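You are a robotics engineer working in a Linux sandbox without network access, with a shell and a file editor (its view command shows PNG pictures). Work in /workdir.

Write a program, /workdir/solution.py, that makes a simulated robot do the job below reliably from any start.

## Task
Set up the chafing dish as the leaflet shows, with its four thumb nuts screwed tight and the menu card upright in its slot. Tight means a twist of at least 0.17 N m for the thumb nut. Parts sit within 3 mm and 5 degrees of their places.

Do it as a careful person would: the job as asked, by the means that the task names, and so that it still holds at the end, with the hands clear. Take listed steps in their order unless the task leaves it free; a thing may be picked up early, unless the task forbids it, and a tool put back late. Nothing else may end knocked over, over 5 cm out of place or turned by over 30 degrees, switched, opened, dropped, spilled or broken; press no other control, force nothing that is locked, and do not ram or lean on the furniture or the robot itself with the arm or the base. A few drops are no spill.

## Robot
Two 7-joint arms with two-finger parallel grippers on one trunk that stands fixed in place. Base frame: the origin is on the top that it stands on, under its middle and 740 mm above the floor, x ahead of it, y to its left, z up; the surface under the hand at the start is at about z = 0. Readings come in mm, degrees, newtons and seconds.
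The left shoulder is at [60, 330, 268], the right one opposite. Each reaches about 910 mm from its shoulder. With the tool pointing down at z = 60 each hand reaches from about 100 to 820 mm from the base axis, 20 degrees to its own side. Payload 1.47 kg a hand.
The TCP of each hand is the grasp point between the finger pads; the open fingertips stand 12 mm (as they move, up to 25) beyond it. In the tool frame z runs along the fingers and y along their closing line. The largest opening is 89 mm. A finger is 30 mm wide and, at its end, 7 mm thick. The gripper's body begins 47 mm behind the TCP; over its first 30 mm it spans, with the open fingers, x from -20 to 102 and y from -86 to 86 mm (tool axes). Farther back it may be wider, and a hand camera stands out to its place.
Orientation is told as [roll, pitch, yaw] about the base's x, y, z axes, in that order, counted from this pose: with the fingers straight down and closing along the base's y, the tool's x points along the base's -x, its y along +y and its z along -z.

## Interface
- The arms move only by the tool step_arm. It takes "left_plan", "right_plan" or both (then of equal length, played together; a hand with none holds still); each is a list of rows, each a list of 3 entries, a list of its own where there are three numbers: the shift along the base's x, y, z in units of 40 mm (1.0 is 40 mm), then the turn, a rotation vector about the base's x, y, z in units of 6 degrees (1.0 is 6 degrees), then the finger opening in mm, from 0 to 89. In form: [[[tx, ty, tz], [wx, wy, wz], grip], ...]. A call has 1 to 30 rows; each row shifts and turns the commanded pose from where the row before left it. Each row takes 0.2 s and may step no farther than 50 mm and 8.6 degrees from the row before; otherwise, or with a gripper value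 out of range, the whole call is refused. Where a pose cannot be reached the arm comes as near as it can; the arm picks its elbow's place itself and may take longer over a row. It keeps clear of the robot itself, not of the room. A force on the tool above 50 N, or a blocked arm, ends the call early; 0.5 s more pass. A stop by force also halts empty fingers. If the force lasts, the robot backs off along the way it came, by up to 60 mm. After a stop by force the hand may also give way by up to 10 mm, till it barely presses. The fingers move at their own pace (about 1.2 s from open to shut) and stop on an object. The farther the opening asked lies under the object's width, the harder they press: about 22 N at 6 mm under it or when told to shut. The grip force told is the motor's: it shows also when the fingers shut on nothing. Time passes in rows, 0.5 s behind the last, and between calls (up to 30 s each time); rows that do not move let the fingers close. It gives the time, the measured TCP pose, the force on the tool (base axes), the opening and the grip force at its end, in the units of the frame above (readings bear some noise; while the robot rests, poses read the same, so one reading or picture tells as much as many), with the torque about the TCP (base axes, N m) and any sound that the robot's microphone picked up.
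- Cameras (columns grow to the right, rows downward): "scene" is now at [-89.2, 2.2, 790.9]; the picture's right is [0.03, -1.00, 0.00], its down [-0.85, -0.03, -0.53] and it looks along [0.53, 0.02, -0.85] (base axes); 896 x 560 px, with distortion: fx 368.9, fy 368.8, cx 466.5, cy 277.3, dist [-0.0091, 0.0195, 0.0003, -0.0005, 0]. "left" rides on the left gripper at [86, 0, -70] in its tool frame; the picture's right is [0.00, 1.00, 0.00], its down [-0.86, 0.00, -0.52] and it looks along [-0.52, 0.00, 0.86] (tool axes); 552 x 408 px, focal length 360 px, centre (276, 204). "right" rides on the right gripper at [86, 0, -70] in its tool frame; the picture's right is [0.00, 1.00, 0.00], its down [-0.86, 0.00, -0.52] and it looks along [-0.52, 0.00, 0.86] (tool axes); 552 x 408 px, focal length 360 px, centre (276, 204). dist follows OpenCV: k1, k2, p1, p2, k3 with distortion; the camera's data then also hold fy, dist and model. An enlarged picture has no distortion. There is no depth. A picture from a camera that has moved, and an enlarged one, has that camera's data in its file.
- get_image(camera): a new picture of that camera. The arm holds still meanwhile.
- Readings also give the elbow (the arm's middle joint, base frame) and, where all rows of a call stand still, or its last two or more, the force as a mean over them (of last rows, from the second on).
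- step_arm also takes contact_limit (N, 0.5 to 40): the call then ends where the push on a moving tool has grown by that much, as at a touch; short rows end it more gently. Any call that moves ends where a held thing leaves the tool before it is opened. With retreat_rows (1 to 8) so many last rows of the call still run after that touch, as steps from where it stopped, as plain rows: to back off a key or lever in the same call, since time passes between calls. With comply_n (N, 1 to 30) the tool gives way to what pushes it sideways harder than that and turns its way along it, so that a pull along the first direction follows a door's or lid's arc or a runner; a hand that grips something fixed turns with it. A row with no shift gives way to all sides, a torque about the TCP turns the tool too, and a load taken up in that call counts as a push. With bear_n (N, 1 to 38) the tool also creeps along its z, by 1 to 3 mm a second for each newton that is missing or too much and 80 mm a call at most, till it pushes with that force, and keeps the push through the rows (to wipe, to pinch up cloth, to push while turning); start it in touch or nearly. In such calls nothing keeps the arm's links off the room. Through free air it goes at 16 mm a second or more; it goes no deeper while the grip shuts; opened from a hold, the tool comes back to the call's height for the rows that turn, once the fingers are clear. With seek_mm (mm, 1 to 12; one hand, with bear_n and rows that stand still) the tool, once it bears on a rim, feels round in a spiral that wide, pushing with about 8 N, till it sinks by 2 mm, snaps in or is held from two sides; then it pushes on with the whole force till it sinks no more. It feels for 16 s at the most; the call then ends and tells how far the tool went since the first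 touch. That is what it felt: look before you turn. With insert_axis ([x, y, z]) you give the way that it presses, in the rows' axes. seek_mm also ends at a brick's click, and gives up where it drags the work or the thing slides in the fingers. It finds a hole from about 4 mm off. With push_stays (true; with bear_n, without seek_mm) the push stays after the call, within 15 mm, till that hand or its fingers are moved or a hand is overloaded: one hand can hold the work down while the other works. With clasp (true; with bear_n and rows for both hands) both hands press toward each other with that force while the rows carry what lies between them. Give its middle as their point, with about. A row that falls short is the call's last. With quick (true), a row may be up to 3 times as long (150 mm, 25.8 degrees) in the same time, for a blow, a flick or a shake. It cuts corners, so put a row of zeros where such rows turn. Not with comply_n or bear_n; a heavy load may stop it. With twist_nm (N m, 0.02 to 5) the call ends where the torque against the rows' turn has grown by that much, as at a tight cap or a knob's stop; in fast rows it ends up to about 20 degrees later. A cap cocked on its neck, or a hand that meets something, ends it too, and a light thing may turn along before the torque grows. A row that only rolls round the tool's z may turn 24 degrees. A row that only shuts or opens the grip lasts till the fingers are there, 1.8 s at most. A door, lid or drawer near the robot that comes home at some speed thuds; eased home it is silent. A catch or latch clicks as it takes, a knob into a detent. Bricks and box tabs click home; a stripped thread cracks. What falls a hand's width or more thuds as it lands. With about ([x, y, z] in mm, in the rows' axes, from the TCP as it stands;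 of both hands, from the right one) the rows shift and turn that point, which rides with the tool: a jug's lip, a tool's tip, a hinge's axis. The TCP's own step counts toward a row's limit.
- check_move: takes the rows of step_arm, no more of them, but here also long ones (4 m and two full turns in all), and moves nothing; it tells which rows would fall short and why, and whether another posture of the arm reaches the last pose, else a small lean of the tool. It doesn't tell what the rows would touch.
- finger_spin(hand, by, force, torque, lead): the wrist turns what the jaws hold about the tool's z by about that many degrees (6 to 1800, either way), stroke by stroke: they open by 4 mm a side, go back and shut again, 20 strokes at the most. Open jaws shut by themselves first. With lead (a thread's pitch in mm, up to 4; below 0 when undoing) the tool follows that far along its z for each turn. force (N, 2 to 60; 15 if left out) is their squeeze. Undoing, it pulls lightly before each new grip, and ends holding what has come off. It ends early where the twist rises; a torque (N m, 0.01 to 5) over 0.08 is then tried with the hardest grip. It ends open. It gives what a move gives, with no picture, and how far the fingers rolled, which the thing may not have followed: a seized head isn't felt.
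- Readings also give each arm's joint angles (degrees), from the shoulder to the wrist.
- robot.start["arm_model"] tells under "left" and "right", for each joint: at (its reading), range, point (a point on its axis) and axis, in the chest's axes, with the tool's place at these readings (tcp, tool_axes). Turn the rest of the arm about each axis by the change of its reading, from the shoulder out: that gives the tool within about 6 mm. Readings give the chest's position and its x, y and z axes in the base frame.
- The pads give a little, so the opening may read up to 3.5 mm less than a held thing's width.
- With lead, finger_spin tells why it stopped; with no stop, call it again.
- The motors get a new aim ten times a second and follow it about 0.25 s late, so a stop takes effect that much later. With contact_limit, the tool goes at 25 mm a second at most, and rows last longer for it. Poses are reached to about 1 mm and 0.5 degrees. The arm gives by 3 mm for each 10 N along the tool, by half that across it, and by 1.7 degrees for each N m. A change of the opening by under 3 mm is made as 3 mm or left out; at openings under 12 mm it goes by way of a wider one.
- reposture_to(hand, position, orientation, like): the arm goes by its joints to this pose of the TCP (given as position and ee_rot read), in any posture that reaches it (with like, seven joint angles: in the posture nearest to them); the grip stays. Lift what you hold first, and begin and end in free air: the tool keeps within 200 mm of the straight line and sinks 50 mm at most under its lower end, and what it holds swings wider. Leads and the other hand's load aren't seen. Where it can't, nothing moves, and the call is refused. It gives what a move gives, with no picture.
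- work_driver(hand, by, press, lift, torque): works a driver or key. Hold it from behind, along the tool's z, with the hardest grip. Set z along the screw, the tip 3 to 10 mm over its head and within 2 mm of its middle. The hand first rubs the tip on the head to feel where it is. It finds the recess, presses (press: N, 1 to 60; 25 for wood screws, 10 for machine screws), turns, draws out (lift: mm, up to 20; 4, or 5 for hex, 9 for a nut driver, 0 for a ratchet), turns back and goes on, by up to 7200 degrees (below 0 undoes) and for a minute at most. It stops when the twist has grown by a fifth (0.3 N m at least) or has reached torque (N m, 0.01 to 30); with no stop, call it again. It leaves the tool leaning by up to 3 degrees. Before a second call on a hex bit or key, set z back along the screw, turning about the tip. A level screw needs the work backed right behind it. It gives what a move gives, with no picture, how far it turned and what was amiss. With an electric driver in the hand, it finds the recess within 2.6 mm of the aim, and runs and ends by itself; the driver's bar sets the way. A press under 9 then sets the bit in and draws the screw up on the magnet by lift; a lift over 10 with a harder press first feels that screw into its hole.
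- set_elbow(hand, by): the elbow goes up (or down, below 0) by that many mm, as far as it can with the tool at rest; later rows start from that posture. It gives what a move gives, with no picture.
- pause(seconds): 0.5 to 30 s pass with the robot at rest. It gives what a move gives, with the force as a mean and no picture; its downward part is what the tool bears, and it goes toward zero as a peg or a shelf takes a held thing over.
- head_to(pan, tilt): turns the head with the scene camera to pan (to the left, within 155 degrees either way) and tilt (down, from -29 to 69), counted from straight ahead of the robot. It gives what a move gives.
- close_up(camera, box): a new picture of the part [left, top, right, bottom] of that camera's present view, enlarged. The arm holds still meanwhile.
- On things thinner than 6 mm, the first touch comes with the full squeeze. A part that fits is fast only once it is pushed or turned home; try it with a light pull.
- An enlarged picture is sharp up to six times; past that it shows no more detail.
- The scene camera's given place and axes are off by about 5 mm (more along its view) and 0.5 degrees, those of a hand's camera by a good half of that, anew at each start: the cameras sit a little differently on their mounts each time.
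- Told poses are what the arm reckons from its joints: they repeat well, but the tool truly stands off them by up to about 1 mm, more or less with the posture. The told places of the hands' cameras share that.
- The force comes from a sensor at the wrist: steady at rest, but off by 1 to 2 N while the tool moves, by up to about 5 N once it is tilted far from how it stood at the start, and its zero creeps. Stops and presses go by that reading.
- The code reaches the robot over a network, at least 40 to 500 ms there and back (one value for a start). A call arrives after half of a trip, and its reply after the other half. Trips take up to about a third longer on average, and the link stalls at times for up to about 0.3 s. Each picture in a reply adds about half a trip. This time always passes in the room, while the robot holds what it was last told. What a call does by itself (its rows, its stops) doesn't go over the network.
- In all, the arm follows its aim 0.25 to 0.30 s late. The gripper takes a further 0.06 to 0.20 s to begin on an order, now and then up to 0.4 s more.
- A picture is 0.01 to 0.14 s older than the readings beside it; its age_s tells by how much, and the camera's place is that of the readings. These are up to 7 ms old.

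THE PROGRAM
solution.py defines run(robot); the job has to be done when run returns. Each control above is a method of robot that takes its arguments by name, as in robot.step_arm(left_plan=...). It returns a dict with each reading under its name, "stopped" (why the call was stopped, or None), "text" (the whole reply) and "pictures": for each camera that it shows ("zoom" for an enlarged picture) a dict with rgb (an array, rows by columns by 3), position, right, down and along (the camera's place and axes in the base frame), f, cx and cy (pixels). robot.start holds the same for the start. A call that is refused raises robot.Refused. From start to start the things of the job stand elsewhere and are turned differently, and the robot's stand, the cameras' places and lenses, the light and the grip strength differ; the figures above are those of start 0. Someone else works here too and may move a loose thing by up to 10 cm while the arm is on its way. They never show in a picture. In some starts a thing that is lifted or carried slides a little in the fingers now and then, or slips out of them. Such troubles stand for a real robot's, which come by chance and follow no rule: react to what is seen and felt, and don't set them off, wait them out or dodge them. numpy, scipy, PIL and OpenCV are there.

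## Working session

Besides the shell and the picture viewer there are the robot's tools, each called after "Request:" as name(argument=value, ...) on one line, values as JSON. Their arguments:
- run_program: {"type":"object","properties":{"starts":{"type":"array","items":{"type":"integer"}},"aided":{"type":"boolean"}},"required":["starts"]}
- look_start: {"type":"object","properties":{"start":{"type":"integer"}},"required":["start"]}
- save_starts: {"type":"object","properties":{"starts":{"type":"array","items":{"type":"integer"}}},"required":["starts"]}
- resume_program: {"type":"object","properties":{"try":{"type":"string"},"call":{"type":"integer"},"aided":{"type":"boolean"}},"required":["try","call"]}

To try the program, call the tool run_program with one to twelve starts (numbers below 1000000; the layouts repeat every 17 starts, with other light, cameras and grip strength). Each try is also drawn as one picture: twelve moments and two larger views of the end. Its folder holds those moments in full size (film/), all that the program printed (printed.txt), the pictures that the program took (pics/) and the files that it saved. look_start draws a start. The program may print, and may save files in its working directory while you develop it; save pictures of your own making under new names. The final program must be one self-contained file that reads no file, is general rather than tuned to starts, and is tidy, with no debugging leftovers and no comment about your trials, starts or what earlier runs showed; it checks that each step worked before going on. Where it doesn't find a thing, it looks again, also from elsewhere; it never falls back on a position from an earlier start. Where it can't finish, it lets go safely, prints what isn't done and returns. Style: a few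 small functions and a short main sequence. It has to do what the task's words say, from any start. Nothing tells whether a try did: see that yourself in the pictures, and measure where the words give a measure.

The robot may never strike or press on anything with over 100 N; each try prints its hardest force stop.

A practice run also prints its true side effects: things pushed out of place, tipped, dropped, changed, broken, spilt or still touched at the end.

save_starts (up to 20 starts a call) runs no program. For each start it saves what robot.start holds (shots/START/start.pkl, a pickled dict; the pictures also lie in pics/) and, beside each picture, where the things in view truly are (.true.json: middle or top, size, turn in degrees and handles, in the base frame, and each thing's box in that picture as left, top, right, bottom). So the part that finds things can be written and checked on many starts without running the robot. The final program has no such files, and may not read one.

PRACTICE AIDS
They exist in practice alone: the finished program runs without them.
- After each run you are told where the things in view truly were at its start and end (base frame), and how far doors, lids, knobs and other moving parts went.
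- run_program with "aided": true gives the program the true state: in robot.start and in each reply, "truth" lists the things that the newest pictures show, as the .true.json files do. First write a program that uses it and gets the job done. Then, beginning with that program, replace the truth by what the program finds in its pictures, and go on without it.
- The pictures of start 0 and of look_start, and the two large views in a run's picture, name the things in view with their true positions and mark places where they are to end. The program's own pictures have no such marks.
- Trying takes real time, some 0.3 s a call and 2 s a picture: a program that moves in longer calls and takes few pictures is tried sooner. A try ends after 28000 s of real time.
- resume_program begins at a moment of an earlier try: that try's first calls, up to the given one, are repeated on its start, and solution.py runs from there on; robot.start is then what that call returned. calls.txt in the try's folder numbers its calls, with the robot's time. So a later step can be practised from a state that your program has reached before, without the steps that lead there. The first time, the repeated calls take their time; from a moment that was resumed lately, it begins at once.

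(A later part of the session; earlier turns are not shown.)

```bash
cd /workdir && ls && wc -l src/* && cat build.sh && cat dev.py && cat devsol.py
```

```text
__pycache__
ac2.py
acc.py
aid.py
asm.py
build.sh
cal0.pkl
cnt.py
core.py
dev.py
devsol.py
dv.py
e1.py
ev.sh
exp.py
fake.py
fr.py
fr2.py
fr3.py
grid.py
hits.py
kin.py
lay.py
layouts.pkl
ld.py
lg.sh
ll.sh
ln.py
log.txt
mc.py
mc2.py
meas.py
meas2.py
mk.py
mo.py
mont.py
nl.py
nt.py
ov
pics
pm.py
pn.py
prog.py
qs.py
rec.py
rk.py
runs
shots
sl.py
solution.py
sp.py
src
src_ctx10
src_ctx11
src_ctx5a
src_ctx7
src_ctx9
start0
sub.py
sv.py
t1.py
t2.py
t3.py
t4.py
t5.py
top.py
tr.py
tune.py
tv.py
v
   76 src/a_geometry.py
  266 src/b_parts.py
  246 src/c_vision.py
  120 src/d_reach.py
  215 src/e_robot.py
  285 src/f_finding.py
  430 src/g_handling.py
  242 src/h_steps.py
   54 src/i_job.py
 1934 total
cd /workdir; cat src/[a-z]_*.py > prog.py
"""dev harness: logging proxy, overlays, state pickles"""
import sys,time,pickle,os,traceback,importlib
import numpy as np, cv2
import prog as P
np.set_printoptions(precision=2,suppress=True,linewidth=200)
LOG=None; N=[0]; TRUTH={}
def log(*a):
    global LOG
    if LOG is None: LOG=open('log.txt','w')
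    print(*a,file=LOG,flush=True)
def fmt(T):
    e=P.Rotation.from_matrix(T[:3,:3]).as_euler('xyz',degrees=True)
    return '(%.1f %.1f %.1f|%.1f %.1f %.1f)'%(*T[:3,3],*e)
class Proxy:
    def __init__(s,robot): s.r=robot; s.start=robot.start; s.Refused=robot.Refused; s.t0=time.time(); s.keep(robot.start)
    def keep(s,r):
        for t in r.get('truth') or []:
            if isinstance(t,dict): TRUTH.setdefault('last',[]).append(t)
    def __getattr__(s,name):
        def f(**k):
            N[0]+=1; d={}
            for a,v in k.items():
                if a.endswith('_plan'):
                    v2=np.array([r[0]+r[1] for r in v]).sum(0)*[40,40,40,6,6,6]; d[a[0]]=f'{len(v)}x{v2.round(1)} g{v[-1][2]:.0f}'
                elif a in('like','orientation','position','box'): d[a[:3]]=np.round(v).astype(int).tolist()
                else: d[a]=v
            head=f'#{N[0]} {name} '+' '.join(f'{a}={v}' for a,v in d.items())
            try: r=getattr(s.r,name)(**k)
            except s.r.Refused as e: log(head,'REFUSED',e); raise
            h=k.get('hand') or ('left' if 'left_plan' in k else 'right' if 'right_plan' in k else None)
            TRUTH['last']=[]; s.keep(r)
            if h:
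                extra=[l for l in r['text'].split('\n') if not any(l.startswith(p) for p in('time','left_','right_','chest','head pan','truth'))]
                if 'leant' in r['text']: log('== LEANT',r['text'].split('leant')[1].split('\n')[0])
                log(head,f"\n     t{r.get('time')}/{time.time()-s.t0:.0f}",r.get(h+'_position'),r.get(h+'_ee_rot'),'F',r.get(h+'_force'),'M',r.get(h+'_wrist_torque'),'gap',r.get(h+'_finger_gap'),r.get(h+'_finger_force'),*extra)
            else: log(head)
            return r
        return f
def draw(im,pic,parts,col,solids=()):
    for u,v in pic.edges(parts,solids)[1]:
        if abs(u)<5000 and abs(v)<5000: cv2.circle(im,(int((u-.5)*16),int((v-.5)*16)),14,col,-1,cv2.LINE_AA,4)
_init=P.Picture.__init__
def init(s,data,*a,**k):
    _init(s,data,*a,**k); s.im=data['rgb'][:,:,::-1].copy(); s.n=N[0]; s.args=({k:v for k,v in data.items()},a); s.truth=TRUTH.get('last') or []
P.Picture.__init__=init
_refit=P.refit; SAVE=[True]
_fit=P.fit; LAST=[None]
def fit(*a,**k):
    LAST[0]=_fit(*a,**k); LAST.append(LAST[0]); return LAST[0]
P.fit=fit
def near(part,truth):
    c=P.apply(P.inv(part.pose),part.corners); c=P.apply(part.pose,(c.min(0)+c.max(0))/2)
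    t=[a for a in truth if a.get('name','').endswith(part.kind.name)]
    if not t: return ''
    a=min(t,key=lambda a:P.norm(c-a['centre'])); per=part.kind.period or 1
    return f"err{(c-a['centre']).round(1)} yaw{(P.heading(part.pose[:3,0])-a['yaw']+per/2)%per-per/2:.1f} tilt{a['tilt']}"
def refit(cell,parts,pictures,*a,**k):
    before=[p.moved(P.EYE) for p in parts]; t=time.time()
    if SAVE[0]:
        os.makedirs('o',exist_ok=True)
        if SAVE[0]=='all': pickle.dump(dict(parts=pack(before),others=pack([p for p in cell.parts if p not in parts]),pics=[p.args for p in pictures],a=a,k=k),open(f'o/{N[0]:04d}_{parts[0].kind.name.split()[-1]}.pkl','wb'))
    del LAST[1:]; r=_refit(cell,parts,pictures,*a,**k); f=max(LAST[1:],key=P.QUALITY)
    after=[p.moved(f.move) for p in before]
    log('   fit',parts[0].kind.name,len(parts),'OK' if r else 'FAIL',f'q{f.quality:.2f} n{f.count}',fmt(after[0].pose),'d',after[0].pose[:3,3]-before[0].pose[:3,3],P.turn_between(P.EYE,f.move),near(after[0],pictures[-1].truth),f'{time.time()-t:.1f}s',*(['mount',fmt(f.mount)] if 'mount_spread' in k else []))
    if SAVE[0]:
        for pic in pictures:
            draw(pic.im,pic,after,(0,0,255) if r else (255,0,255),cell.solids(but=parts)); cv2.imwrite(f'o/{pic.n:04d}.jpg',pic.im)
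    return r
P.refit=refit
KINDS={k.name:k for k in vars(P).values() if isinstance(k,P.Kind)}
KINDS.update(junk=P.NUT,leaflet=P.EASELS[0],tipped=P.EASELS[1])
def pack(parts): return [dict(vars(p),kind='tipped' if p.kind is P.EASELS[1] else p.kind.name,base=parts.index(p.base) if p.base in parts else None) for p in parts]
def unpack(ps):
    out=[P.Part(KINDS[p['kind']],p['pose']) for p in ps]
    for q,p in zip(out,ps):
        vars(q).update({k:v for k,v in p.items() if k not in('kind','base','seated')})
        if p.get('base') is not None: q.base=out[p['base']]
    return out
def save(cell,name):
    os.makedirs('s',exist_ok=True)
    d=dict(parts=pack(cell.parts),mount=cell.mount,head=cell.head,state={k:v for k,v in cell.state.items() if k not in('pictures','truth')},n=N[0],
      arms=[(a.mount,a.opening,cell.parts.index(a.load) if a.load else None,a.carried,a.width) for a in cell.arms],extra={k:v for k,v in vars(cell).items() if k not in('robot','state','parts','arms','mount','head')})
    pickle.dump(d,open(f's/{name}.pkl','wb')); log('== SAVED',name,'at call',N[0])
class Fake:
    Refused=Exception
def load(robot,path):
    d=pickle.load(open(path if path[0]=='/' else '/workdir/runs/'+path,'rb'))
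    if robot is None: robot=Fake(); robot.start=d['state']
    cell=P.Cell.__new__(P.Cell); cell.robot=robot; cell.state={**d['state'],**robot.start}; cell.parts=unpack(d['parts']); cell.mount,cell.head=d['mount'],d['head']
    vars(cell).update(d.get('extra',{}))
    cell.arms=[P.Arm(cell,n) for n in P.SIDES]; N[0]=d['n']
    for a,(m,o,l,c,*w) in zip(cell.arms,d['arms']): a.width=(w or [0])[0]; a.mount,a.opening,a.load,a.carried=m,o,None if l is None else cell.parts[l],c
    return cell
def guard(fn):
    def run(robot):
        try: fn(Proxy(robot))
        except Exception as e:
            log(traceback.format_exc()); print('EXC',repr(e))
    return run
def resume(robot):
    """loads the saved state whose time is that of robot.start"""
    import glob
    k=os.getcwd().split('_start')[-1].split('_')[0]
    best=None
    for f in sorted(glob.glob(f'/workdir/runs/*_start{k}/s/*.pkl'),reverse=True):
        st=pickle.load(open(f,'rb'))['state']
        e=sum(abs(np.array(st[h+'_joint angles'])-robot.start[h+'_joint angles']).sum() for h in P.SIDES)+abs(st['time']-robot.start['time'])*.2
        if best is None or e<best[0]: best=e,f
    log('resume',best); return load(robot,best[1])

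_plan=P.plan_move
def plan_move(cell,parts,goal,*a,**k):
    t=time.time(); plan=_plan(cell,parts,goal,*a,**k)
    if plan: log('== PLAN',plan.part.kind.name,plan.arm.name,round(plan.cost),fmt(plan.hold.grasp@P.DOWN),plan.joints.round(),round(time.time()-t,1))
    else: log('== NO PLAN',parts[0].kind.name,fmt(goal),round(time.time()-t,1))
    return plan
P.plan_move=plan_move
_detect=P.detect
def detect(cell,group,picture,area,*a,**k):
    t=time.time(); r=_detect(cell,group,picture,area,*a,**k)
    log('   detect',group[0].kind.name,np.round(area),[fmt(T) for T in r[:4]],f'{time.time()-t:.1f}s')
    if SAVE[0]:
        os.makedirs('o',exist_ok=True)
        for T in r: draw(picture.im,picture,[p.moved(T) for p in group],(0,255,0))
        cv2.imwrite(f'o/{picture.n:04d}.jpg',picture.im)
        if SAVE[0]=='all': pickle.dump(dict(parts=pack(group),others=pack(cell.parts),pics=[picture.args],a=(area,*a),k=k),open(f'o/{picture.n:04d}_detect.pkl','wb'))
    return r
P.detect=detect

def _print(*a): log('== PRINT',*a)
SKIP=[]; DROP={}; RNG=[None]
def short(kind): return kind.name.split()[-1]
def job(cell,until=None):
    RNG[0]=np.random.default_rng(int(abs(sum(cell.state['left_joint angles']))*1000+time.time())%99999); skipped=[]; last=None
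    while True:
        seat=next((s for s in P.open_seats(cell) if short(s.kind) not in SKIP and not any(k is s.kind and P.distance(T,s.pose)<9 for k,T in skipped)),None)
        if not seat or seat.kind is until: break
        if seat.kind is not last: P.clear_hands(cell); save(cell,short(seat.kind)); last=seat.kind
        try: P.fill(cell,seat); log('== DONE',seat.kind.name,'call',N[0],'t',cell.state['time'])
        except P.Trouble as e:
            log('== FAILED',e); print('FAILED',e); save(cell,'failed')
            if not DROP or short(seat.kind) not in('can','nut','lid','card'): break
            P.clear_hands(cell); skipped.append((seat.kind,seat.pose))
            bad=[p for p in cell.of(seat.kind) if p.lost] or P.loose_parts(cell,seat.kind)[:1]
            for p in bad:
                p.lost=False; p.kind=P.Kind('junk',p.kind.size,0,p.kind.edges,p.kind.solids,p.kind.hulls); KINDS['junk']=p.kind
    P.clear_hands(cell)
def full(until=None):
    @guard
    def run(robot):
        P.print=_print; SAVE[0]='all'; cell=P.Cell(robot); P.get_ready(cell); save(cell,"ready"); P.persist(cell,P.set_tray); job(cell,until)
    return run
def resumed(until=None):
    @guard
    def run(robot):
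        P.print=_print; SAVE[0]='all'; job(resume(robot),until)
    return run

_carry=P.carry; DROPPED=[]
def carry(arm,goal,rise):
    """lets go of the load somewhere on its way, to practise recovery"""
    part=arm.load
    if part not in DROPPED and P.distance(part.pose,goal)>120:
        DROPPED.append(part)
        if RNG[0].random()<DROP.get(short(part.kind),0):
            path=[arm.joints]+arm.route(P.way_over(arm,goal,rise)[1])
            dense=np.vstack([np.linspace(a,b,int(abs(a-b)[:6].max()/1.5)+2) for a,b in zip(path,path[1:])]); i=RNG[0].integers(len(dense))
            if i>2: arm.travel(dense[i])
            d=(P.link_frames(arm.side,dense[min(i+5,len(dense)-1)])[7]-arm.tool)[:3,3]/4/40
            arm.cell.call('step_arm',**{arm.name+'_plan':[[d.tolist(),[0,0,0],min(89,arm.width+14)]]*4})
            arm.cell.call('step_arm',**{arm.name+'_plan':[[[0,0,0],[0,0,0],0]]}); part.pose=arm.tool@arm.carried
            log('== INJECT',part.kind.name,fmt(part.pose)); raise P.Trouble('injected drop')
    return _carry(arm,goal,rise)
P.carry=carry
def truths(kind,pics):
    return sorted({(tuple(a['centre']),a['yaw'],a['tilt']) for p in pics for a in p.truth if a.get('name','').endswith(kind.name)})
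_any=P.search_anyhow; PICS=[None]
def search_anyhow(kind,pictures,point,*a):
    PICS[0]=pictures; return _any(kind,pictures,point,*a)
P.search_anyhow=search_anyhow
_make=P.make_out
def make_out(cell,part,point):
    t=time.time(); r=_make(cell,part,point); pics=PICS[0]; seen=r and P.Part(part.kind,r[1])
    log('== MAKE',part.kind.name,point.round(),len(pics)-1,*([f'q{r[0]:.2f}',seen.middle.round(1),f'lean{P.lean(r[1]):.0f}'] if r else ['NONE']),'truth',min(truths(part.kind,pics),key=lambda a:P.norm(a[0]-(seen.middle if r else point)),default=None),f'{time.time()-t:.0f}s')
    pickle.dump(dict(parts=pack([part]),others=pack([p for p in cell.parts if p is not part]),pics=[p.args for p in pics],a=(point,),truth=truths(part.kind,pics)),open(f'o/{pics[0].n:04d}_make.pkl','wb'))
    for pic in pics:
        if r: draw(pic.im,pic,[seen],(0,0,255),cell.solids(but=[part]))
        cv2.imwrite(f'o/{pic.n:04d}.jpg',pic.im)
    return r
P.make_out=make_out
_places=P.changed_places
def changed_places(cell,part,picture):
    r=_places(cell,part,picture); log('== PLACES',part.kind.name,'lost' if part.lost else 'doubted',part.middle.round(),[p.round().astype(int).tolist() for p in r],'truth',[t for t in truths(part.kind,[picture]) if not any(P.norm(p.middle-t[0])<9 for p in cell.of(part.kind) if p is not part)])
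    im=picture.im.copy(); im[P.differences(cell.before,picture),2]=255; os.makedirs('o',exist_ok=True); cv2.imwrite(f'o/{picture.n:04d}.jpg',im)
    pickle.dump(dict(parts=pack([part]),others=pack([p for p in cell.parts if p is not part]),pics=[cell.before.args,picture.args]),open(f'o/{picture.n:04d}_diff.pkl','wb'))
    return r
P.changed_places=changed_places

_check=P.check_load
def check_load(arm,more=()):
    before=arm.load.moved(P.EYE); pics=[]; look=arm.look; head=arm.cell.look
    def spy(*a): pics.append(look(*a)); return pics[-1]
    def spy2(*a): pics.append(head(*a)); return pics[-1]
    arm.look=spy; arm.cell.look=spy2; ok=False
    try: _check(arm,more); ok=True
    finally:
        del arm.look, arm.cell.look
        if pics:
            pics+=more
            part=arm.load; solids=arm.cell.solids(but=[part]); fs=[_fit([part],[pic],np.full(6,.01),solids=solids,reach=1) for pic in pics]
            log('   load',part.kind.name,'OK' if ok else 'FAIL',*[f'q{f.quality:.2f} n{f.count}' for f in fs],fmt(part.pose),'d',(part.pose[:3,3]-before.pose[:3,3]).round(1),P.turn_between(before.pose,part.pose).round(1),near(part,pics[0].truth+pics[-1].truth),f'vs{P.lean(part.pose):.0f}')
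            for pic in pics: draw(pic.im,pic,[part],(0,0,255) if ok else (255,0,255),solids); cv2.imwrite(f'o/{pic.n:04d}.jpg',pic.im)
            pickle.dump(dict(parts=pack([before]),others=pack([p for p in arm.cell.parts if p is not part]),pics=[pic.args for pic in pics],a=([1.5,.3,5,2,6,2],),k=dict(axes=P.finger_axes(arm),reach=8),truth=truths(part.kind,pics)),open(f'o/{pics[0].n:04d}_load.pkl','wb'))
P.check_load=check_load

def nospin():
    """nuts are only set on their studs"""
    P.spin_tight=lambda arm,seat:None; _inspect=P.inspect
    P.inspect=lambda arm,seat,part:_inspect(arm,P.Seat(P.NUT,seat.base,seat.local@P.pose(z=7),4,2) if part.kind is P.NUT else seat,part)
def start(): return int(os.getcwd().split('_start')[-1].split('_')[0])
import sys; sys.path.insert(0,'/workdir')
import dev
def run(robot):
    dev.full()(robot)
```

```bash
cd /workdir && cat src/a_geometry* src/b_parts*
```

```text
"""Sets up the chafing dish in the leaflet's order.

Parts are found by fitting their edges in the pictures, carried along paths that are checked against
a model of the table, set down by touch and then looked at again. Units: mm, degrees, newtons.
"""
from contextlib import suppress
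from dataclasses import dataclass, field, replace
from itertools import product
from operator import attrgetter, itemgetter

import cv2
import numpy as np
from scipy.ndimage import gaussian_filter1d
from scipy.spatial.transform import Rotation


class Trouble(Exception):
    """A step didn't work out."""


class Refusal(Trouble):
    """The robot refused a call."""


# ---------------------------------------------------------------- poses

EYE = np.eye(4)
DOWN = np.diag([-1.0, 1, -1, 1])
CORNERS = list(product((-1, 1), (-1, 1)))
inv, norm = np.linalg.inv, np.linalg.norm


def pose(x=0, y=0, z=0, yaw=0, pitch=0, roll=0):
    T = np.eye(4)
    T[:3, :3] = Rotation.from_euler("xyz", [roll, pitch, yaw], degrees=True).as_matrix()
    T[:3, 3] = x, y, z
    return T


def from_axes(x, y, z, origin):
    T = np.eye(4)
    T[:3] = np.transpose([x, y, z, origin])
    return T


def from_twist(twist):
    return from_axes(*cv2.Rodrigues(np.radians(twist[3:]))[0].T, twist[:3])


def apply(T, points):
    return np.asarray(points) @ T[:3, :3].T + T[:3, 3]


def shifted(T, x=0, y=0, z=0):
    T = T.copy()
    T[:3, 3] += x, y, z
    return T


def turn_between(A, B):
    """The rotation vector, in base axes, that turns pose A into pose B."""
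    return np.degrees(cv2.Rodrigues(B[:3, :3] @ A[:3, :3].T)[0].ravel())


def distance(A, B):
    return norm(A[:3, 3] - B[:3, 3])


def heading(vector):
    return np.degrees(np.arctan2(vector[1], vector[0]))


def lean(T):
    return np.degrees(np.arccos(np.clip(T[2, 2], -1, 1)))


# ---------------------------------------------------------------- the kit

GREY, YELLOW = 0, 1


def edge_rows(points, tangents, sign, channel):
    """Edge samples; sign tells whether the inside is higher (1) or lower (-1) in the channel, or either (0)."""
    tangents = tangents / norm(tangents, axis=1)[:, None]
    return np.c_[points, tangents, np.full(len(points), sign), np.full(len(points), channel)]


def outline(corners, count, sign, channel=GREY):
    """Samples spread evenly round a polygon that runs anticlockwise as the camera sees it."""
    sides = np.roll(corners, -1, 0) - corners
    lengths = norm(sides, axis=1)
    along = (np.arange(count) + 0.5) / count * lengths.sum()
    i = np.searchsorted(lengths.cumsum(), along)
    part = 1 - (lengths.cumsum()[i] - along) / lengths[i]
    return edge_rows(corners[i] + part[:, None] * sides[i], sides[i], sign, channel)


def oblong(width, depth, z, x=0, y=0):
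    return np.array([[x + a * width / 2, y + b * depth / 2, z] for a, b in ((-1, -1), (1, -1), (1, 1), (-1, 1))])


def slim_outline(width, depth, z, sign, channel=GREY, y=0):
    """Samples round a slim oblong, with enough of them on its ends."""
    return outline(oblong(2 * depth, depth, z, y=y), 24, sign, channel) * np.r_[width / depth / 2, np.ones(7)]


def circle(radius, z, x=0, y=0):
    a = np.radians(np.arange(0, 360, 10))
    return np.c_[x + radius * np.cos(a), y + radius * np.sin(a), np.full(len(a), z)]


def rounded(width, depth, z, radius):
    ring = circle(radius, z)
    return ring + np.sign(ring.round(6)) * [width / 2 - radius, depth / 2 - radius, 0]


def block(width, depth, foot, top, x=0, y=0, frame=EYE):
    return frame @ pose(x, y, (foot + top) / 2), np.array([width, depth, top - foot]) / 2


def disc(radius, foot, top, x=0):
    return [block(1.9 * radius, 1.1 * radius, foot, top, frame=pose(x, yaw=yaw)) for yaw in (0, 60, 120)]


def walls(width, depth, thick, foot, top, x=0, y=0):
    return ([block(thick, depth, foot, top, x + s * (width - thick) / 2, y) for s in (-1, 1)]
            + [block(width, thick, foot, top, x, y + s * (depth - thick) / 2) for s in (-1, 1)])


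@dataclass(eq=False)
class Hold:
    """A way to take a part: the tool's pose in the part's frame, and the width between the pads."""
    grasp: np.ndarray
    width: float
    cost: float
    berth: float = 14                               # the fingers come down open by this much more


@dataclass(eq=False)
class Kind:
    name: str
    size: float
    period: int                                     # it looks the same after this turn; 0 if round
    edges: list
    solids: list
    hulls: list = field(default_factory=list)       # convex bodies seen by their silhouettes
    holds: list = field(default_factory=list)
    drags: list = field(default_factory=list)       # holds for sliding it along
    twins: list = field(default_factory=list)       # poses in which it looks nearly the same
    topples: int = 40                               # the most that it may lean after a fall
    droop: float = 0                                # how far its free end may sag in the fingers
    vague: float = 1                                # its true edges may lie this far from the ones given
    tint: float = -1                                # the least yellowness of its middle

    @property
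    def box(self):
        """The middle and the half sizes of a box round it."""
        corners = Part(self, EYE).corners
        return (corners.min(0) + corners.max(0)) / 2, np.ptp(corners, axis=0) / 2

    @property
    def span(self):
        return 2 * norm(self.box[1])


@dataclass(eq=False)
class Part:
    kind: Kind
    pose: np.ndarray
    base: "Part" = None                             # the part that it sits in or on
    lost: bool = False
    nudges: int = 0

    @property
    def root(self):
        return self.base.root if self.base else self

    @property
    def solids(self):
        return [(self.pose @ frame, half) for frame, half in self.kind.solids]

    @property
    def corners(self):
        return np.vstack([apply(frame, list(product(*zip(-half, half)))) for frame, half in self.solids])

    @property
    def middle(self):
        return apply(self.pose, self.kind.box[0])

    def moved(self, move):
        return Part(self.kind, move @ self.pose)


def turns_of(kind):
    """The turns about its upright axis after which a part looks the same."""
    return range(0, 360, kind.period or 15)


def nearest_like(kind, T, near):
    """Of the poses in which a part looks as it does at T, the one that is turned least from `near`."""
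    return min((T @ pose(yaw=yaw) for yaw in turns_of(kind)), key=lambda like: norm(turn_between(like, near)))


def fingertip(gap):
    """How far the fingertips stand beyond the TCP at this opening."""
    return np.sqrt(55 ** 2 - (gap / 2 - 9) ** 2) - 30


def pad_reach(tilt):
    """How far a tilted pad reaches under its middle."""
    return 15 * (abs(np.cos(np.radians(tilt))) + abs(np.sin(np.radians(tilt))))


def hold_at(pads, width, cost):
    return Hold(pads @ DOWN @ pose(z=15 - fingertip(width)), width, cost)


def from_above(x, y, low, yaw, width, cost=0):
    """Holds at several tilts, in which the fingers reach down to the level `low`."""
    return [hold_at(pose(x, y, low + pad_reach(tilt), yaw, tilt), width, cost + 0.8 * abs(tilt))
            for tilt in range(-48, 49, 12)]


def all_round(low, width, step=15, cost=0):
    return [hold for yaw in range(0, 360, step) for hold in from_above(0, 0, low, yaw, width, cost)]


def both_ways(x, y, low, yaw, width, cost=0):
    return [hold for s in (-1, 1) for flip in (0, 180) for hold in from_above(s * x, s * y, low, yaw + flip, width, cost)]


def slanted(levels, tilt, width):
    """Holds that keep the fingers off the table when the part lies on its +x side."""
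    return [hold_at(pose(min(0, width / 2 - 1 - pad_reach(tilt)), 0, z, 0, tilt + more) @ pose(yaw=flip), width,
                    45 + 4 * i + abs(more) / 2)
            for i, z in enumerate(levels) for more in (0, -8, 8) for flip in (0, 180)]


def varied(holds, move=EYE, cost=0, berth=14):
    return [Hold(move @ hold.grasp, hold.width, hold.cost + cost, berth) for hold in holds]


def lying(width, levels, length=None):
    """Holds for taking a part that lies on its +x side out of a tight place: across it, or by its ends."""
    low = max(1.5, width / 2 - 10)
    holds = both_ways(0, 0, low, 0, width)[:18] + (both_ways(0, 0, low, 90, length)[:18] if length else [])
    return [hold for z in levels for hold in varied(holds, pose(width / 2, 0, z, pitch=-90), 100 + abs(z - levels[0]), 7)]


def upside_down(level, width):
    """Holds for laying a round part that stands on its head on its side."""
    return [hold for yaw in range(0, 360, 30) for hold in varied(slanted([level], -135, width), pose(yaw=yaw))]


SOCKETS = [(137 * a, 60 * b) for a, b in CORNERS]
BOARD = pose(roll=60) @ pose(y=151.5)
FLANGE = outline(oblong(236, 166, 46), 140, 1)

TRAY = Kind(
    "burner tray", 310, 360,
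    edges=[outline(oblong(310, 202, 12, y=-11), 144, 1), slim_outline(80, 12.8, 24, 1, YELLOW, -102)]
    + [outline(oblong(16.6, 16.6, 34, x, y), 8, -1) for x, y in SOCKETS]
    + [outline(circle(30.5, 24, x), 12, -1) for x in (-55, 55)],
    solids=[block(310, 202, 0, 12, y=-11)] + walls(80, 12.8, 4, 12, 24, y=-102)
    + [wall for x, y in SOCKETS for wall in walls(24.6, 24.6, 4, 12, 34, x, y)],
    drags=both_ways(0, 0, 14, 90, 56), twins=[pose(y=-22, yaw=180)])
CAN = Kind(
    "fuel can", 58, 0,
    edges=[outline(circle(27.75, 39.8), 36, 0), outline(circle(29.4, 4.5), 32, -1, YELLOW),
           outline(circle(29.4, 35), 32, 1, YELLOW)],
    solids=disc(29, 0, 40),
    holds=all_round(17, 58) + slanted([21], -90, 58) + lying(58, [21], 42) + upside_down(4, 58), topples=180)
LEG = Kind(
    "leg", 60, 90,
    edges=[outline(oblong(15.7, 15.7, 100), 20, 0)],
    hulls=[(np.r_[oblong(15.8, 15.8, 0), oblong(15.8, 15.8, 100)], 40, 0, GREY),
           (np.r_[circle(3.1, 104), circle(3.1, 120.2), circle(2.1, 121.2)], 12, 0, GREY)],
    solids=[block(16, 16, 0, 100), block(6, 6, 100, 121)],
    holds=all_round(64, 16, 90) + all_round(79, 16, 90, 6) + slanted([80, 95, 62], -45, 16)
    + slanted([50, 25, 75], -90, 16) + lying(16, [50, 30, 70, 10, 90]),
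    twins=[pose(yaw=30), pose(yaw=60)], topples=120)
FRAME = Kind(
    "pan frame", 306, 180,
    edges=[outline(oblong(306, 178, 12), 160, 1), outline(oblong(223, 153, 12), 120, -1)]
    + [outline(circle(3.9, 12, x, y), 8, -1) for x, y in SOCKETS],
    solids=[block(41.5, 178, 0, 12, x=s * 132.25) for s in (-1, 1)]
    + [block(223, 12.5, 0, 12, y=s * 82.75) for s in (-1, 1)],
    holds=[hold for (low, cost), off in product(((-8, 0), (0.7, 4)), (0, -12, 12))
           for hold in both_ways(132.25, off, low, 90, 41.5, cost + 2 * abs(off))
           + both_ways(off, 82.75, low, 0, 12.5, cost + 2 * abs(off) + 50)],
    drags=[hold for off in (0, -30, 30, -60, 60) for hold in both_ways(132.25, off, 3, 90, 41.5, abs(off) / 6)],
    topples=64)
NUT = Kind(
    "thumb nut", 25, 0,
    edges=[outline(circle(10.65, 17.25), 16, 0), outline(circle(12.15, 12.45), 16, 0), outline(circle(4.4, 0), 12, 0)],
    hulls=[(np.r_[circle(12.3, 0), circle(12.3, 12.45), circle(10.65, 17.25), circle(3, 20)], 32, 1, YELLOW)],
    solids=disc(12.5, 0, 12.5) + disc(10.7, 12.5, 17.5),
    holds=all_round(2.5, 24.5) + slanted([18], -45, 24.5) + slanted([7], -90, 24.5) + lying(24.5, [10], 20)
    + upside_down(-2.5, 24.5),
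    twins=[pose(z=20, roll=180)], topples=180, tint=0.33)
PAN = Kind(
    "water pan", 236, 180,
    edges=[FLANGE[abs(FLANGE[:, 1]) > 26], outline(rounded(215.4, 145.4, 46, 5), 100, -1)],
    solids=walls(220, 150, 3, 0, 43) + walls(236, 166, 11, 43, 46) + [block(220, 150, 0, 3)]
    + [block(4, 50, 46, 70, x=s * 116) for s in (-1, 1)],
    holds=both_ways(116, 0, 48, 90, 4),
    drags=both_ways(116, 0, 48, 90, 4) + both_ways(0, 77.5, 34, 0, 11, 10), topples=88, droop=70)
DISH = Kind(
    "food dish", 138, 180,
    edges=[outline(rounded(95, 131, 63.5, 7), 56, -1)],
    hulls=[(np.r_[rounded(99, 135, 4, 9), rounded(101.5, 137.5, 63.5, 10)], 72, 1, GREY)],
    solids=walls(102, 138, 3.5, 0, 64) + [block(102, 138, 0, 3)],
    holds=both_ways(49, 0, 46, 90, 4) + both_ways(0, 67, 46, 0, 4, 30)
    + [hold for a, b in CORNERS for hold in from_above(49 * a, 43 * b, 46, 90 * b, 4, 8)],
    drags=both_ways(0, 67, 50, 0, 4), topples=88)
LID = Kind(
    "dish lid", 138, 180,
    edges=[outline(oblong(100, 138, 10.5), 72, 1)],
    hulls=[(np.r_[circle(12, 20), circle(12, 30)], 20, -1, GREY)],
    solids=[block(100, 138, 8, 11), block(90, 126, 0, 8)] + disc(12, 11, 31),
    holds=all_round(14, 24), drags=all_round(14, 24), topples=64)
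CARD = Kind(
    "menu card", 70, 180,
    edges=[slim_outline(69, 4, 55, 1)],
    hulls=[(np.r_[oblong(70, 4, 0), oblong(70, 4, 55)], 48, 1, GREY)],
    solids=[block(70, 4, 0, 55)],
    holds=varied(all_round(43, 4, 180) + all_round(46, 4, 180, 10) + all_round(49, 4, 180, 30), berth=30))
RACK = Kind(
    "rack", 320, 360,
    edges=[outline(oblong(190, 36, 25, x=-75), 60, 1), outline(oblong(130, 36, 5, x=85), 40, 1)],
    solids=[block(320, 36, 0, 5, x=-10), block(190, 36, 5, 25, x=-75), block(86, 18, 5, 17, x=95)],
    twins=[pose(-150, yaw=180)])
EASEL, TIPPED_EASEL = EASELS = [Kind(
    "leaflet", 426, 360,
    edges=[outline(apply(T @ BOARD, oblong(426, 304, 0)), 72, 1), outline(apply(T, oblong(426, 192, 3, y=96.5)), 48, 1)],
    solids=[block(426, 304, -3, 0, frame=T @ BOARD), block(426, 192, 0, 3, y=96.5, frame=T)],
    vague=6) for T in (pose(y=-96.5), pose(y=-132, roll=-98.9) @ pose(y=-193))]

IN_RACK = [Part(CARD, pose(95, 0, 5))] + [Part(LEG, pose(-50 * i, 0, 5)) for i in range(4)]
KIT = {TRAY: 1, RACK: 1, FRAME: 1, PAN: 1, DISH: 2, LID: 2, CAN: 2, NUT: 4}
```

```bash
cd /workdir && cat src/d_reach* src/e_robot*
```

```text
# ---------------------------------------------------------------- the arms' shape and reach

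SIDES = {"left": -1, "right": 1}
CAMERA = from_axes([0, 1, 0], [-0.8563, 0, -0.5165], [-0.5165, 0, 0.8563], [86, 0, -70])
LINKS = np.array([[0, 0, 0], [0, 0, 293], [52.5, 0, 0], [-77.5, 0, 342.5], [0, 0, 0], [-76, 0, 97], [0, 0, 150]])
LIMITS = np.array([[-150, -100, -150, 38, -150, 8, -166], [150, 110, 150, 170, 150, 170, 166]])
TOOL = 7
ARM_BALLS = np.array(                               # link, place in the link's frame, radius
    [[1, 0, y, z, radius] for y, radius in ((0, 60), (38, 64), (72, 68)) for z in (0, 35, 70, 100)]
    + [[1, 0, 0, z, 55] for z in range(140, 300, 40)]
    + [[3, 0, y, 0, 62] for y in (-40, 40)]
    + [[3, -77.5, 0, z, 58] for z in range(20, 340, 50)]
    + [[5, 0, y, 0, 55] for y in (-35, 35)]
    + [[5, -76, 0, z, 55] for z in (0, 45, 90)])
FURNITURE = [block(3000, 3000, -50, 0), block(70, 60, 0, 900, x=-10), block(90, 50, 230, 310, x=15)]
FURNITURE += [block(120, 120, 0, 155, 60, 330 * side) for side in (-1, 1)]


def link_frames(side, joints):
    """The frame of each joint, then that of the tool."""
    T, frames = shifted(EYE, 60, -330 * side, 268), []
    for i, angle in enumerate(np.radians(joints)):
        c, s, turn = np.cos(angle), np.sin(angle), np.eye(4)
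        turn[:3, :3] = [[c, 0, s], [0, 1, 0], [-s, 0, c]] if i % 2 else [[c, -s * side, 0], [s * side, c, 0], [0, 0, 1]]
        frames.append(T @ turn)
        T = shifted(frames[-1], *frames[-1][:3, :3] @ LINKS[i])
    return np.array(frames + [T @ np.diag([-1.0, -1, 1, 1])])


def solve_joints(side, T, swivel, guess=None):
    """The joint angles for tool pose T with the third joint at `swivel`; None if out of reach."""
    wrist = apply(T, [0, 0, -247]) - [60, -330 * side, 268]
    if norm(wrist) > 725:
        return None
    roll = side * (180 - (heading(-T[:3, 0]) - heading(wrist)) % 360)
    joints = np.array([side * heading(wrist) - 0.8 * swivel, 10, swivel, 100, 0, 70, roll] if guess is None else guess)
    free = [0, 1, 3, 4, 5, 6]
    for _ in range(30):
        frames = link_frames(side, joints)
        miss = np.r_[T[:3, 3] - frames[TOOL, :3, 3], 200 * np.radians(turn_between(frames[TOOL], T))]
        if abs(miss).max() < 0.05:
            if guess is None:
                joints[6] = (joints[6] + 180) % 360 - 180
            return joints if ((joints > LIMITS[0]) & (joints < LIMITS[1])).all() else None
        axes = np.array([frames[i, :3, 1] if i % 2 else side * frames[i, :3, 2] for i in free])
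        J = np.vstack([np.cross(axes, frames[TOOL, :3, 3] - frames[free, :3, 3]).T, 200 * axes.T])
        step = np.degrees(np.linalg.solve(J.T @ J + 4 * np.eye(6), J.T @ miss))
        joints[free] += step * min(1, 25 / abs(step).max())
    return None


def raised(joints, angle):
    """The posture with the whole arm swung up about the shoulder."""
    return joints + angle * np.array([0, -1, 0, 0, 0, 1, 0])


def postures_along(path, strides):
    """Postures along a path, its first left out, no farther apart than these turns of the joints."""
    return [joints for a, b in zip(path, path[1:]) if abs(a - b).max() > 0.3
            for joints in np.linspace(a, b, int((abs(a - b) / strides).max()) + 2)[1:]]


def backed(T, height):
    """Tool pose T drawn back by `height`, as straight up as the fingers can go along what they straddle."""
    up = np.array([0, 0, 1.0]) - T[2, 1] * T[:3, 1]
    return shifted(T, *up * height / norm(up))


def finger_solids(T, gap):
    tip, half = fingertip(gap), gap / 2
    return [block(width, thick, foot, top, y=s * (half + aside), frame=T) for s in (-1, 1)
            for width, thick, aside, foot, top in ((31, 8, 4, tip - 12, tip + 1), (33, 15, 7.5, -40, tip - 9),
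                                                   (40, 50, 27, -60, tip - 36))]


def hand_balls(gap):
    tip, half = fingertip(gap), gap / 2
    finger = ([[x, half + 3.5, tip - z, 3.5] for x in (-11.5, -6, 0, 6, 11.5) for z in (3.5, 9)]
              + [[x, half + 6.5, tip - z, 6.5] for x in (-8.5, 0, 8.5) for z in (16, 24, 32)]
              + [[x, half + 18, tip - 44, 11] for x in (-6, 6)]
              + [[0, 37 + 0.74 * half, -43, 17], [0, 28, -72, 25], [0, 15, -105, 37], [0, 12, -145, 42]])
    balls = np.vstack([finger, np.multiply(finger, [1, -1, 1, 1]), [[84, 0, -78, 25], [50, 0, -100, 22]]])
    return np.c_[np.full(len(balls), TOOL), balls]


def points_in(solids):
    return np.vstack([apply(frame, list(product(*[np.linspace(-h, h, int(h // 14) + 2) for h in half])))
                      for frame, half in solids])


def load_balls(kind, carried):
    """Points all over a part that rides with the tool, and where they would be if it sagged."""
    points = points_in(Part(kind, carried).solids)
    sagged = points + np.outer(abs(points[:, 1]), [0, 0, kind.droop / kind.size])
    return np.array([[TOOL, *point, 0] for point in np.unique(np.r_[points, sagged], axis=0)])


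def placed_balls(side, joints, balls):
    frames = link_frames(side, joints)
    frames[:TOOL, :, 1] *= side
    frames = frames[balls[:, 0].astype(int)]
    return np.einsum("nij,nj->ni", frames[:, :3, :3], balls[:, 1:4]) + frames[:, :3, 3], balls[:, 4]


class Room:
    """Boxes to keep clear of."""

    def __init__(self, solids):
        self.frames, self.half = np.array([s[0] for s in solids]), np.array([s[1] for s in solids])

    def clearance(self, centres, radii=0):
        local = (centres[None] - self.frames[:, None, :3, 3]) @ self.frames[:, :3, :3]
        outside = np.maximum(abs(local) - self.half[:, None], 0)
        return (np.sqrt(np.einsum("ijk,ijk->ij", outside, outside).min(0)) - radii).min()


def gap_between(these, those):
    return min(Room(those).clearance(points_in(these)), Room(these).clearance(points_in(those)))


# ---------------------------------------------------------------- the robot

SWIVELS = (0, -20, 20, -30, -40, 40, -50, -60, 60)
STRIDE = np.array([60, 90, 70, 90, 50, 70, 110])     # the most that each joint turns in one move
PARKED = np.array([26, -16, -45, 105, -11, 85, 0.0])


@dataclass
class Access:
    """A way to a tool pose: the posture in which the arm arrives over it."""
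    cost: float
    joints: np.ndarray


class Arm:
    def __init__(self, cell, name):
        self.cell, self.name, self.side = cell, name, SIDES[name]
        self.mount, self.opening, self.width = EYE, 89, 0
        self.load, self.carried = None, EYE             # the part in the hand, and its pose in the tool's frame

    def read(self, what):
        return np.array(self.cell.state[f"{self.name}_{what}"], float)

    @property
    def tool(self):
        return pose(*self.read("position"), *self.read("ee_rot")[::-1]) @ DOWN

    @property
    def joints(self):
        return self.read("joint angles")

    @property
    def grips(self):
        return self.read("finger_gap") > self.width - 2.5

    @property
    def solids(self):
        balls = placed_balls(self.side, self.joints, np.vstack([ARM_BALLS, hand_balls(self.opening)[-8:]]))
        return [(shifted(EYE, *centre), np.full(3, 0.8 * radius)) for centre, radius in zip(*balls)]

    @property
    def fingers(self):
        return finger_solids(self.tool, self.read("finger_gap"))

    def room(self, but=()):
        others = [solid for arm in self.cell.arms if arm is not self for solid in arm.solids]
        return Room(FURNITURE + others + self.cell.solids(but=(self.load, *but)))

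    def order(self, control, **arguments):
        reply = self.cell.call(control, **{name: value for name, value in arguments.items() if value is not None})
        if self.load:
            self.load.pose = self.tool @ self.carried
            if not self.grips:
                raise Trouble(f"the {self.load.kind.name} has slipped")
        return reply

    def slide(self, T, gap=None, pace=20, pivot=None, **options):
        """Takes the tool to pose T, the TCP or `pivot` going straight; tells why it was stopped, if it was."""
        self.opening = self.opening if gap is None else float(np.clip(gap, 0, 89))
        shift, turn = T[:3, 3] - self.tool[:3, 3], turn_between(self.tool, T)
        count = int(np.clip(np.ceil(max(norm(shift) / pace, norm(turn) / 3)), 1, 30))
        if pivot is not None:
            shift, options["about"] = apply(T @ inv(self.tool), pivot) - pivot, (pivot - self.tool[:3, 3]).tolist()
        rows = [[(shift / 40 / count).tolist(), (turn / 6 / count).tolist(), self.opening]] * count
        return self.order("step_arm", **{f"{self.name}_plan": rows}, **options)["stopped"]

    def stay(self, count=1, gap=None, **options):
        """Rows that stand still, to work the fingers or to press."""
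        self.opening = self.opening if gap is None else float(np.clip(gap, 0, 89))
        return self.order("step_arm", **{f"{self.name}_plan": [[[0, 0, 0], [0, 0, 0], self.opening]] * count}, **options)

    def access(self, T, gap, rise, room, margin=0.3):
        """The best posture for coming down to tool pose T from `rise` above it; None if there is none."""
        hand, play, ways = hand_balls(gap), np.inf, []
        for height in (0, rise / 4, rise / 2):
            play = min(play, room.clearance(apply(backed(T, height), hand[:, 1:4]), hand[:, 4]))
            if play <= margin:
                return None
        for swivel in SWIVELS:
            low = solve_joints(self.side, T, swivel)
            high = None if low is None else solve_joints(self.side, backed(T, rise), swivel, low)
            if high is not None:
                free = min(room.clearance(*placed_balls(self.side, joints, ARM_BALLS)) for joints in (low, high))
                strain = max(0, 65 - min(low[3], high[3])) + max(0, abs(low[6]) - 120) / 3 + max(0, 30 - low[5])
                cramp = 6 * max(0, 2.5 - play) + max(0, 40 - free) / 2 + 8 * max(0, 12 - free)
                if free > -6:
                    ways.append(Access(abs(swivel) / 4 + strain / 2 + cramp, high))
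                if free > 40:
                    break
        return min(ways, key=lambda way: way.cost, default=None)

    def route(self, goal):
        """Postures that lead from here to `goal`, with the hand and its load well clear of things; None if none do."""
        room, start = self.room(), self.joints
        hand = np.vstack([hand_balls(self.opening)] + ([load_balls(self.load.kind, self.carried)] if self.load else []))
        lifts = sorted(product((0, 3, 7, 12, 22, 40), repeat=2), key=sum)
        for margin, rolls_late, (first, last) in product((25, 12, 3, -8), (False, True), lifts):
            balls = np.vstack([ARM_BALLS + [0, 0, 0, 0, min(margin, 0)], hand + [0, 0, 0, 0, max(margin, 1)]])
            unrolled = np.r_[goal[:6], start[6]] if rolls_late else goal
            path = [start, raised(start, first), raised(unrolled, last), raised(goal, last), goal]
            steps = list(enumerate(postures_along(path, [2.5] * 6 + [8])[:-1]))
            caught = room.clearance(*placed_balls(self.side, start, balls)) - 3 if margin < 0 else 0
            if all(room.clearance(*placed_balls(self.side, joints, balls)) > min(0, caught + 2 * i)
                   for i, joints in steps[::3] + steps):
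                return postures_along(path, STRIDE)
        return None

    def reposture(self, joints, halvings=2):
        """Goes to the posture, in halves if the robot finds no way there in one go."""
        T = link_frames(self.side, joints)[TOOL]
        angles = Rotation.from_matrix((T @ DOWN)[:3, :3]).as_euler("xyz", degrees=True)
        try:
            stopped = self.order("reposture_to", hand=self.name, position=T[:3, 3].tolist(),
                                 orientation=angles.tolist(), like=joints.tolist())["stopped"]
            if stopped:
                raise Trouble(f"the {self.name} arm was stopped: {stopped}")
        except Refusal:
            if not halvings:
                raise
            for half in ((self.joints + joints) / 2, joints):
                self.reposture(half, halvings - 1)

    def travel(self, goal):
        route = self.route(goal)
        if route is None:
            raise Trouble(f"the {self.name} arm has no free path")
        for joints in route:
            self.reposture(joints)

    @property
    def parked(self):
        return distance(self.tool, link_frames(self.side, PARKED)[TOOL]) < 10

    def park(self):
        if not self.parked:
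            self.travel(PARKED)
            self.stay(gap=max(self.opening, 70))

    def look(self, points=None):
        """A picture from this hand, enlarged on the points if any are given."""
        box = zoom_box(self.tool @ CAMERA, 360, np.array([276, 204]), np.array([552, 408]), points)
        data = self.order("close_up", camera=self.name, box=box)["pictures"]["zoom"]
        return Picture(data, self.mount, self.fingers)

    def viewpoint(self, point, span, yaws=range(0, 360, 30), facing=(0, 0, 0)):
        """A posture that has the camera look down at the point from `span` away; None if there is none."""
        room, ways = self.room(), []
        for slant, yaw in product((15, 30, 0, 45), yaws):
            eye = pose(*point, yaw, 31.1 - slant) @ DOWN @ CAMERA
            eye[:3, 3] = point - span * eye[:3, 2]
            way = self.access(eye @ inv(CAMERA), 89, 0, room)
            if way and room.clearance(*placed_balls(self.side, way.joints, hand_balls(89))) > 25:
                poor_view = abs(slant - 15) / 2 - 15 * pose(yaw=yaw)[:3, 0] @ facing
                ways.append((way.cost + poor_view + abs(way.joints - self.joints).max() / 20, way.joints))
        ways = sorted(ways, key=itemgetter(0))[:4]
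        return next((joints for _, joints in ways if self.route(joints) is not None), None)


def zoom_box(eye, f, centre, size, points):
    """The part of a camera's view that holds the points."""
    if points is None:
        return [0, 0, *size.tolist()]
    local = apply(inv(eye), points)
    pixels = (local[:, :2] / np.maximum(local[:, 2:], 1) * f + centre).clip(0, size)
    half = size / 2 * np.clip(((np.ptp(pixels, axis=0) + 16) / size).max(), 0.25, 1)
    middle = ((pixels.min(0) + pixels.max(0)) / 2).clip(half, size - half)
    return [*(middle - half).tolist(), *(middle + half).tolist()]


class Cell:
    """The robot, and what it knows of the things on the table."""

    def __init__(self, robot):
        self.robot, self.state, self.parts = robot, dict(robot.start), []
        self.arms = [Arm(self, name) for name in SIDES]
        self.mount, self.head = EYE, robot.start["pictures"]["scene"]
        self.before = None                              # the last picture of the table with nothing amiss
        self.spots = []                                 # the loose parts as they stood at first

    def call(self, control, **arguments):
        try:
            reply = getattr(self.robot, control)(**arguments)
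        except self.robot.Refused as refusal:
            raise Refusal(f"{control} was refused: {refusal}") from None
        self.state.update(reply)
        return reply

    @property
    def tray(self):
        return self.of(TRAY)[0]

    def of(self, kind):
        return [part for part in self.parts if part.kind is kind]

    def group(self, part):
        """The parts that move as one with this part, the lowest first."""
        return [part.root] + [other for other in self.parts if other.base and other.root is part.root]

    def solids(self, but=()):
        return [solid for part in self.parts if part not in but for solid in part.solids]

    def park(self, but=None):
        for arm in self.arms:
            if arm is not but:
                arm.park()

    def look(self, points):
        """A picture from the head, enlarged on the points."""
        head = self.head
        box = zoom_box(from_axes(head["right"], head["down"], head["along"], head["position"]), head["f"],
                       np.array([head["cx"], head["cy"]]), np.array(head["rgb"].shape[1::-1]), points)
        data = self.call("close_up", camera="scene", box=box)["pictures"]["zoom"]
        return Picture(data, self.mount, [solid for arm in self.arms for solid in arm.solids + arm.fingers])
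```

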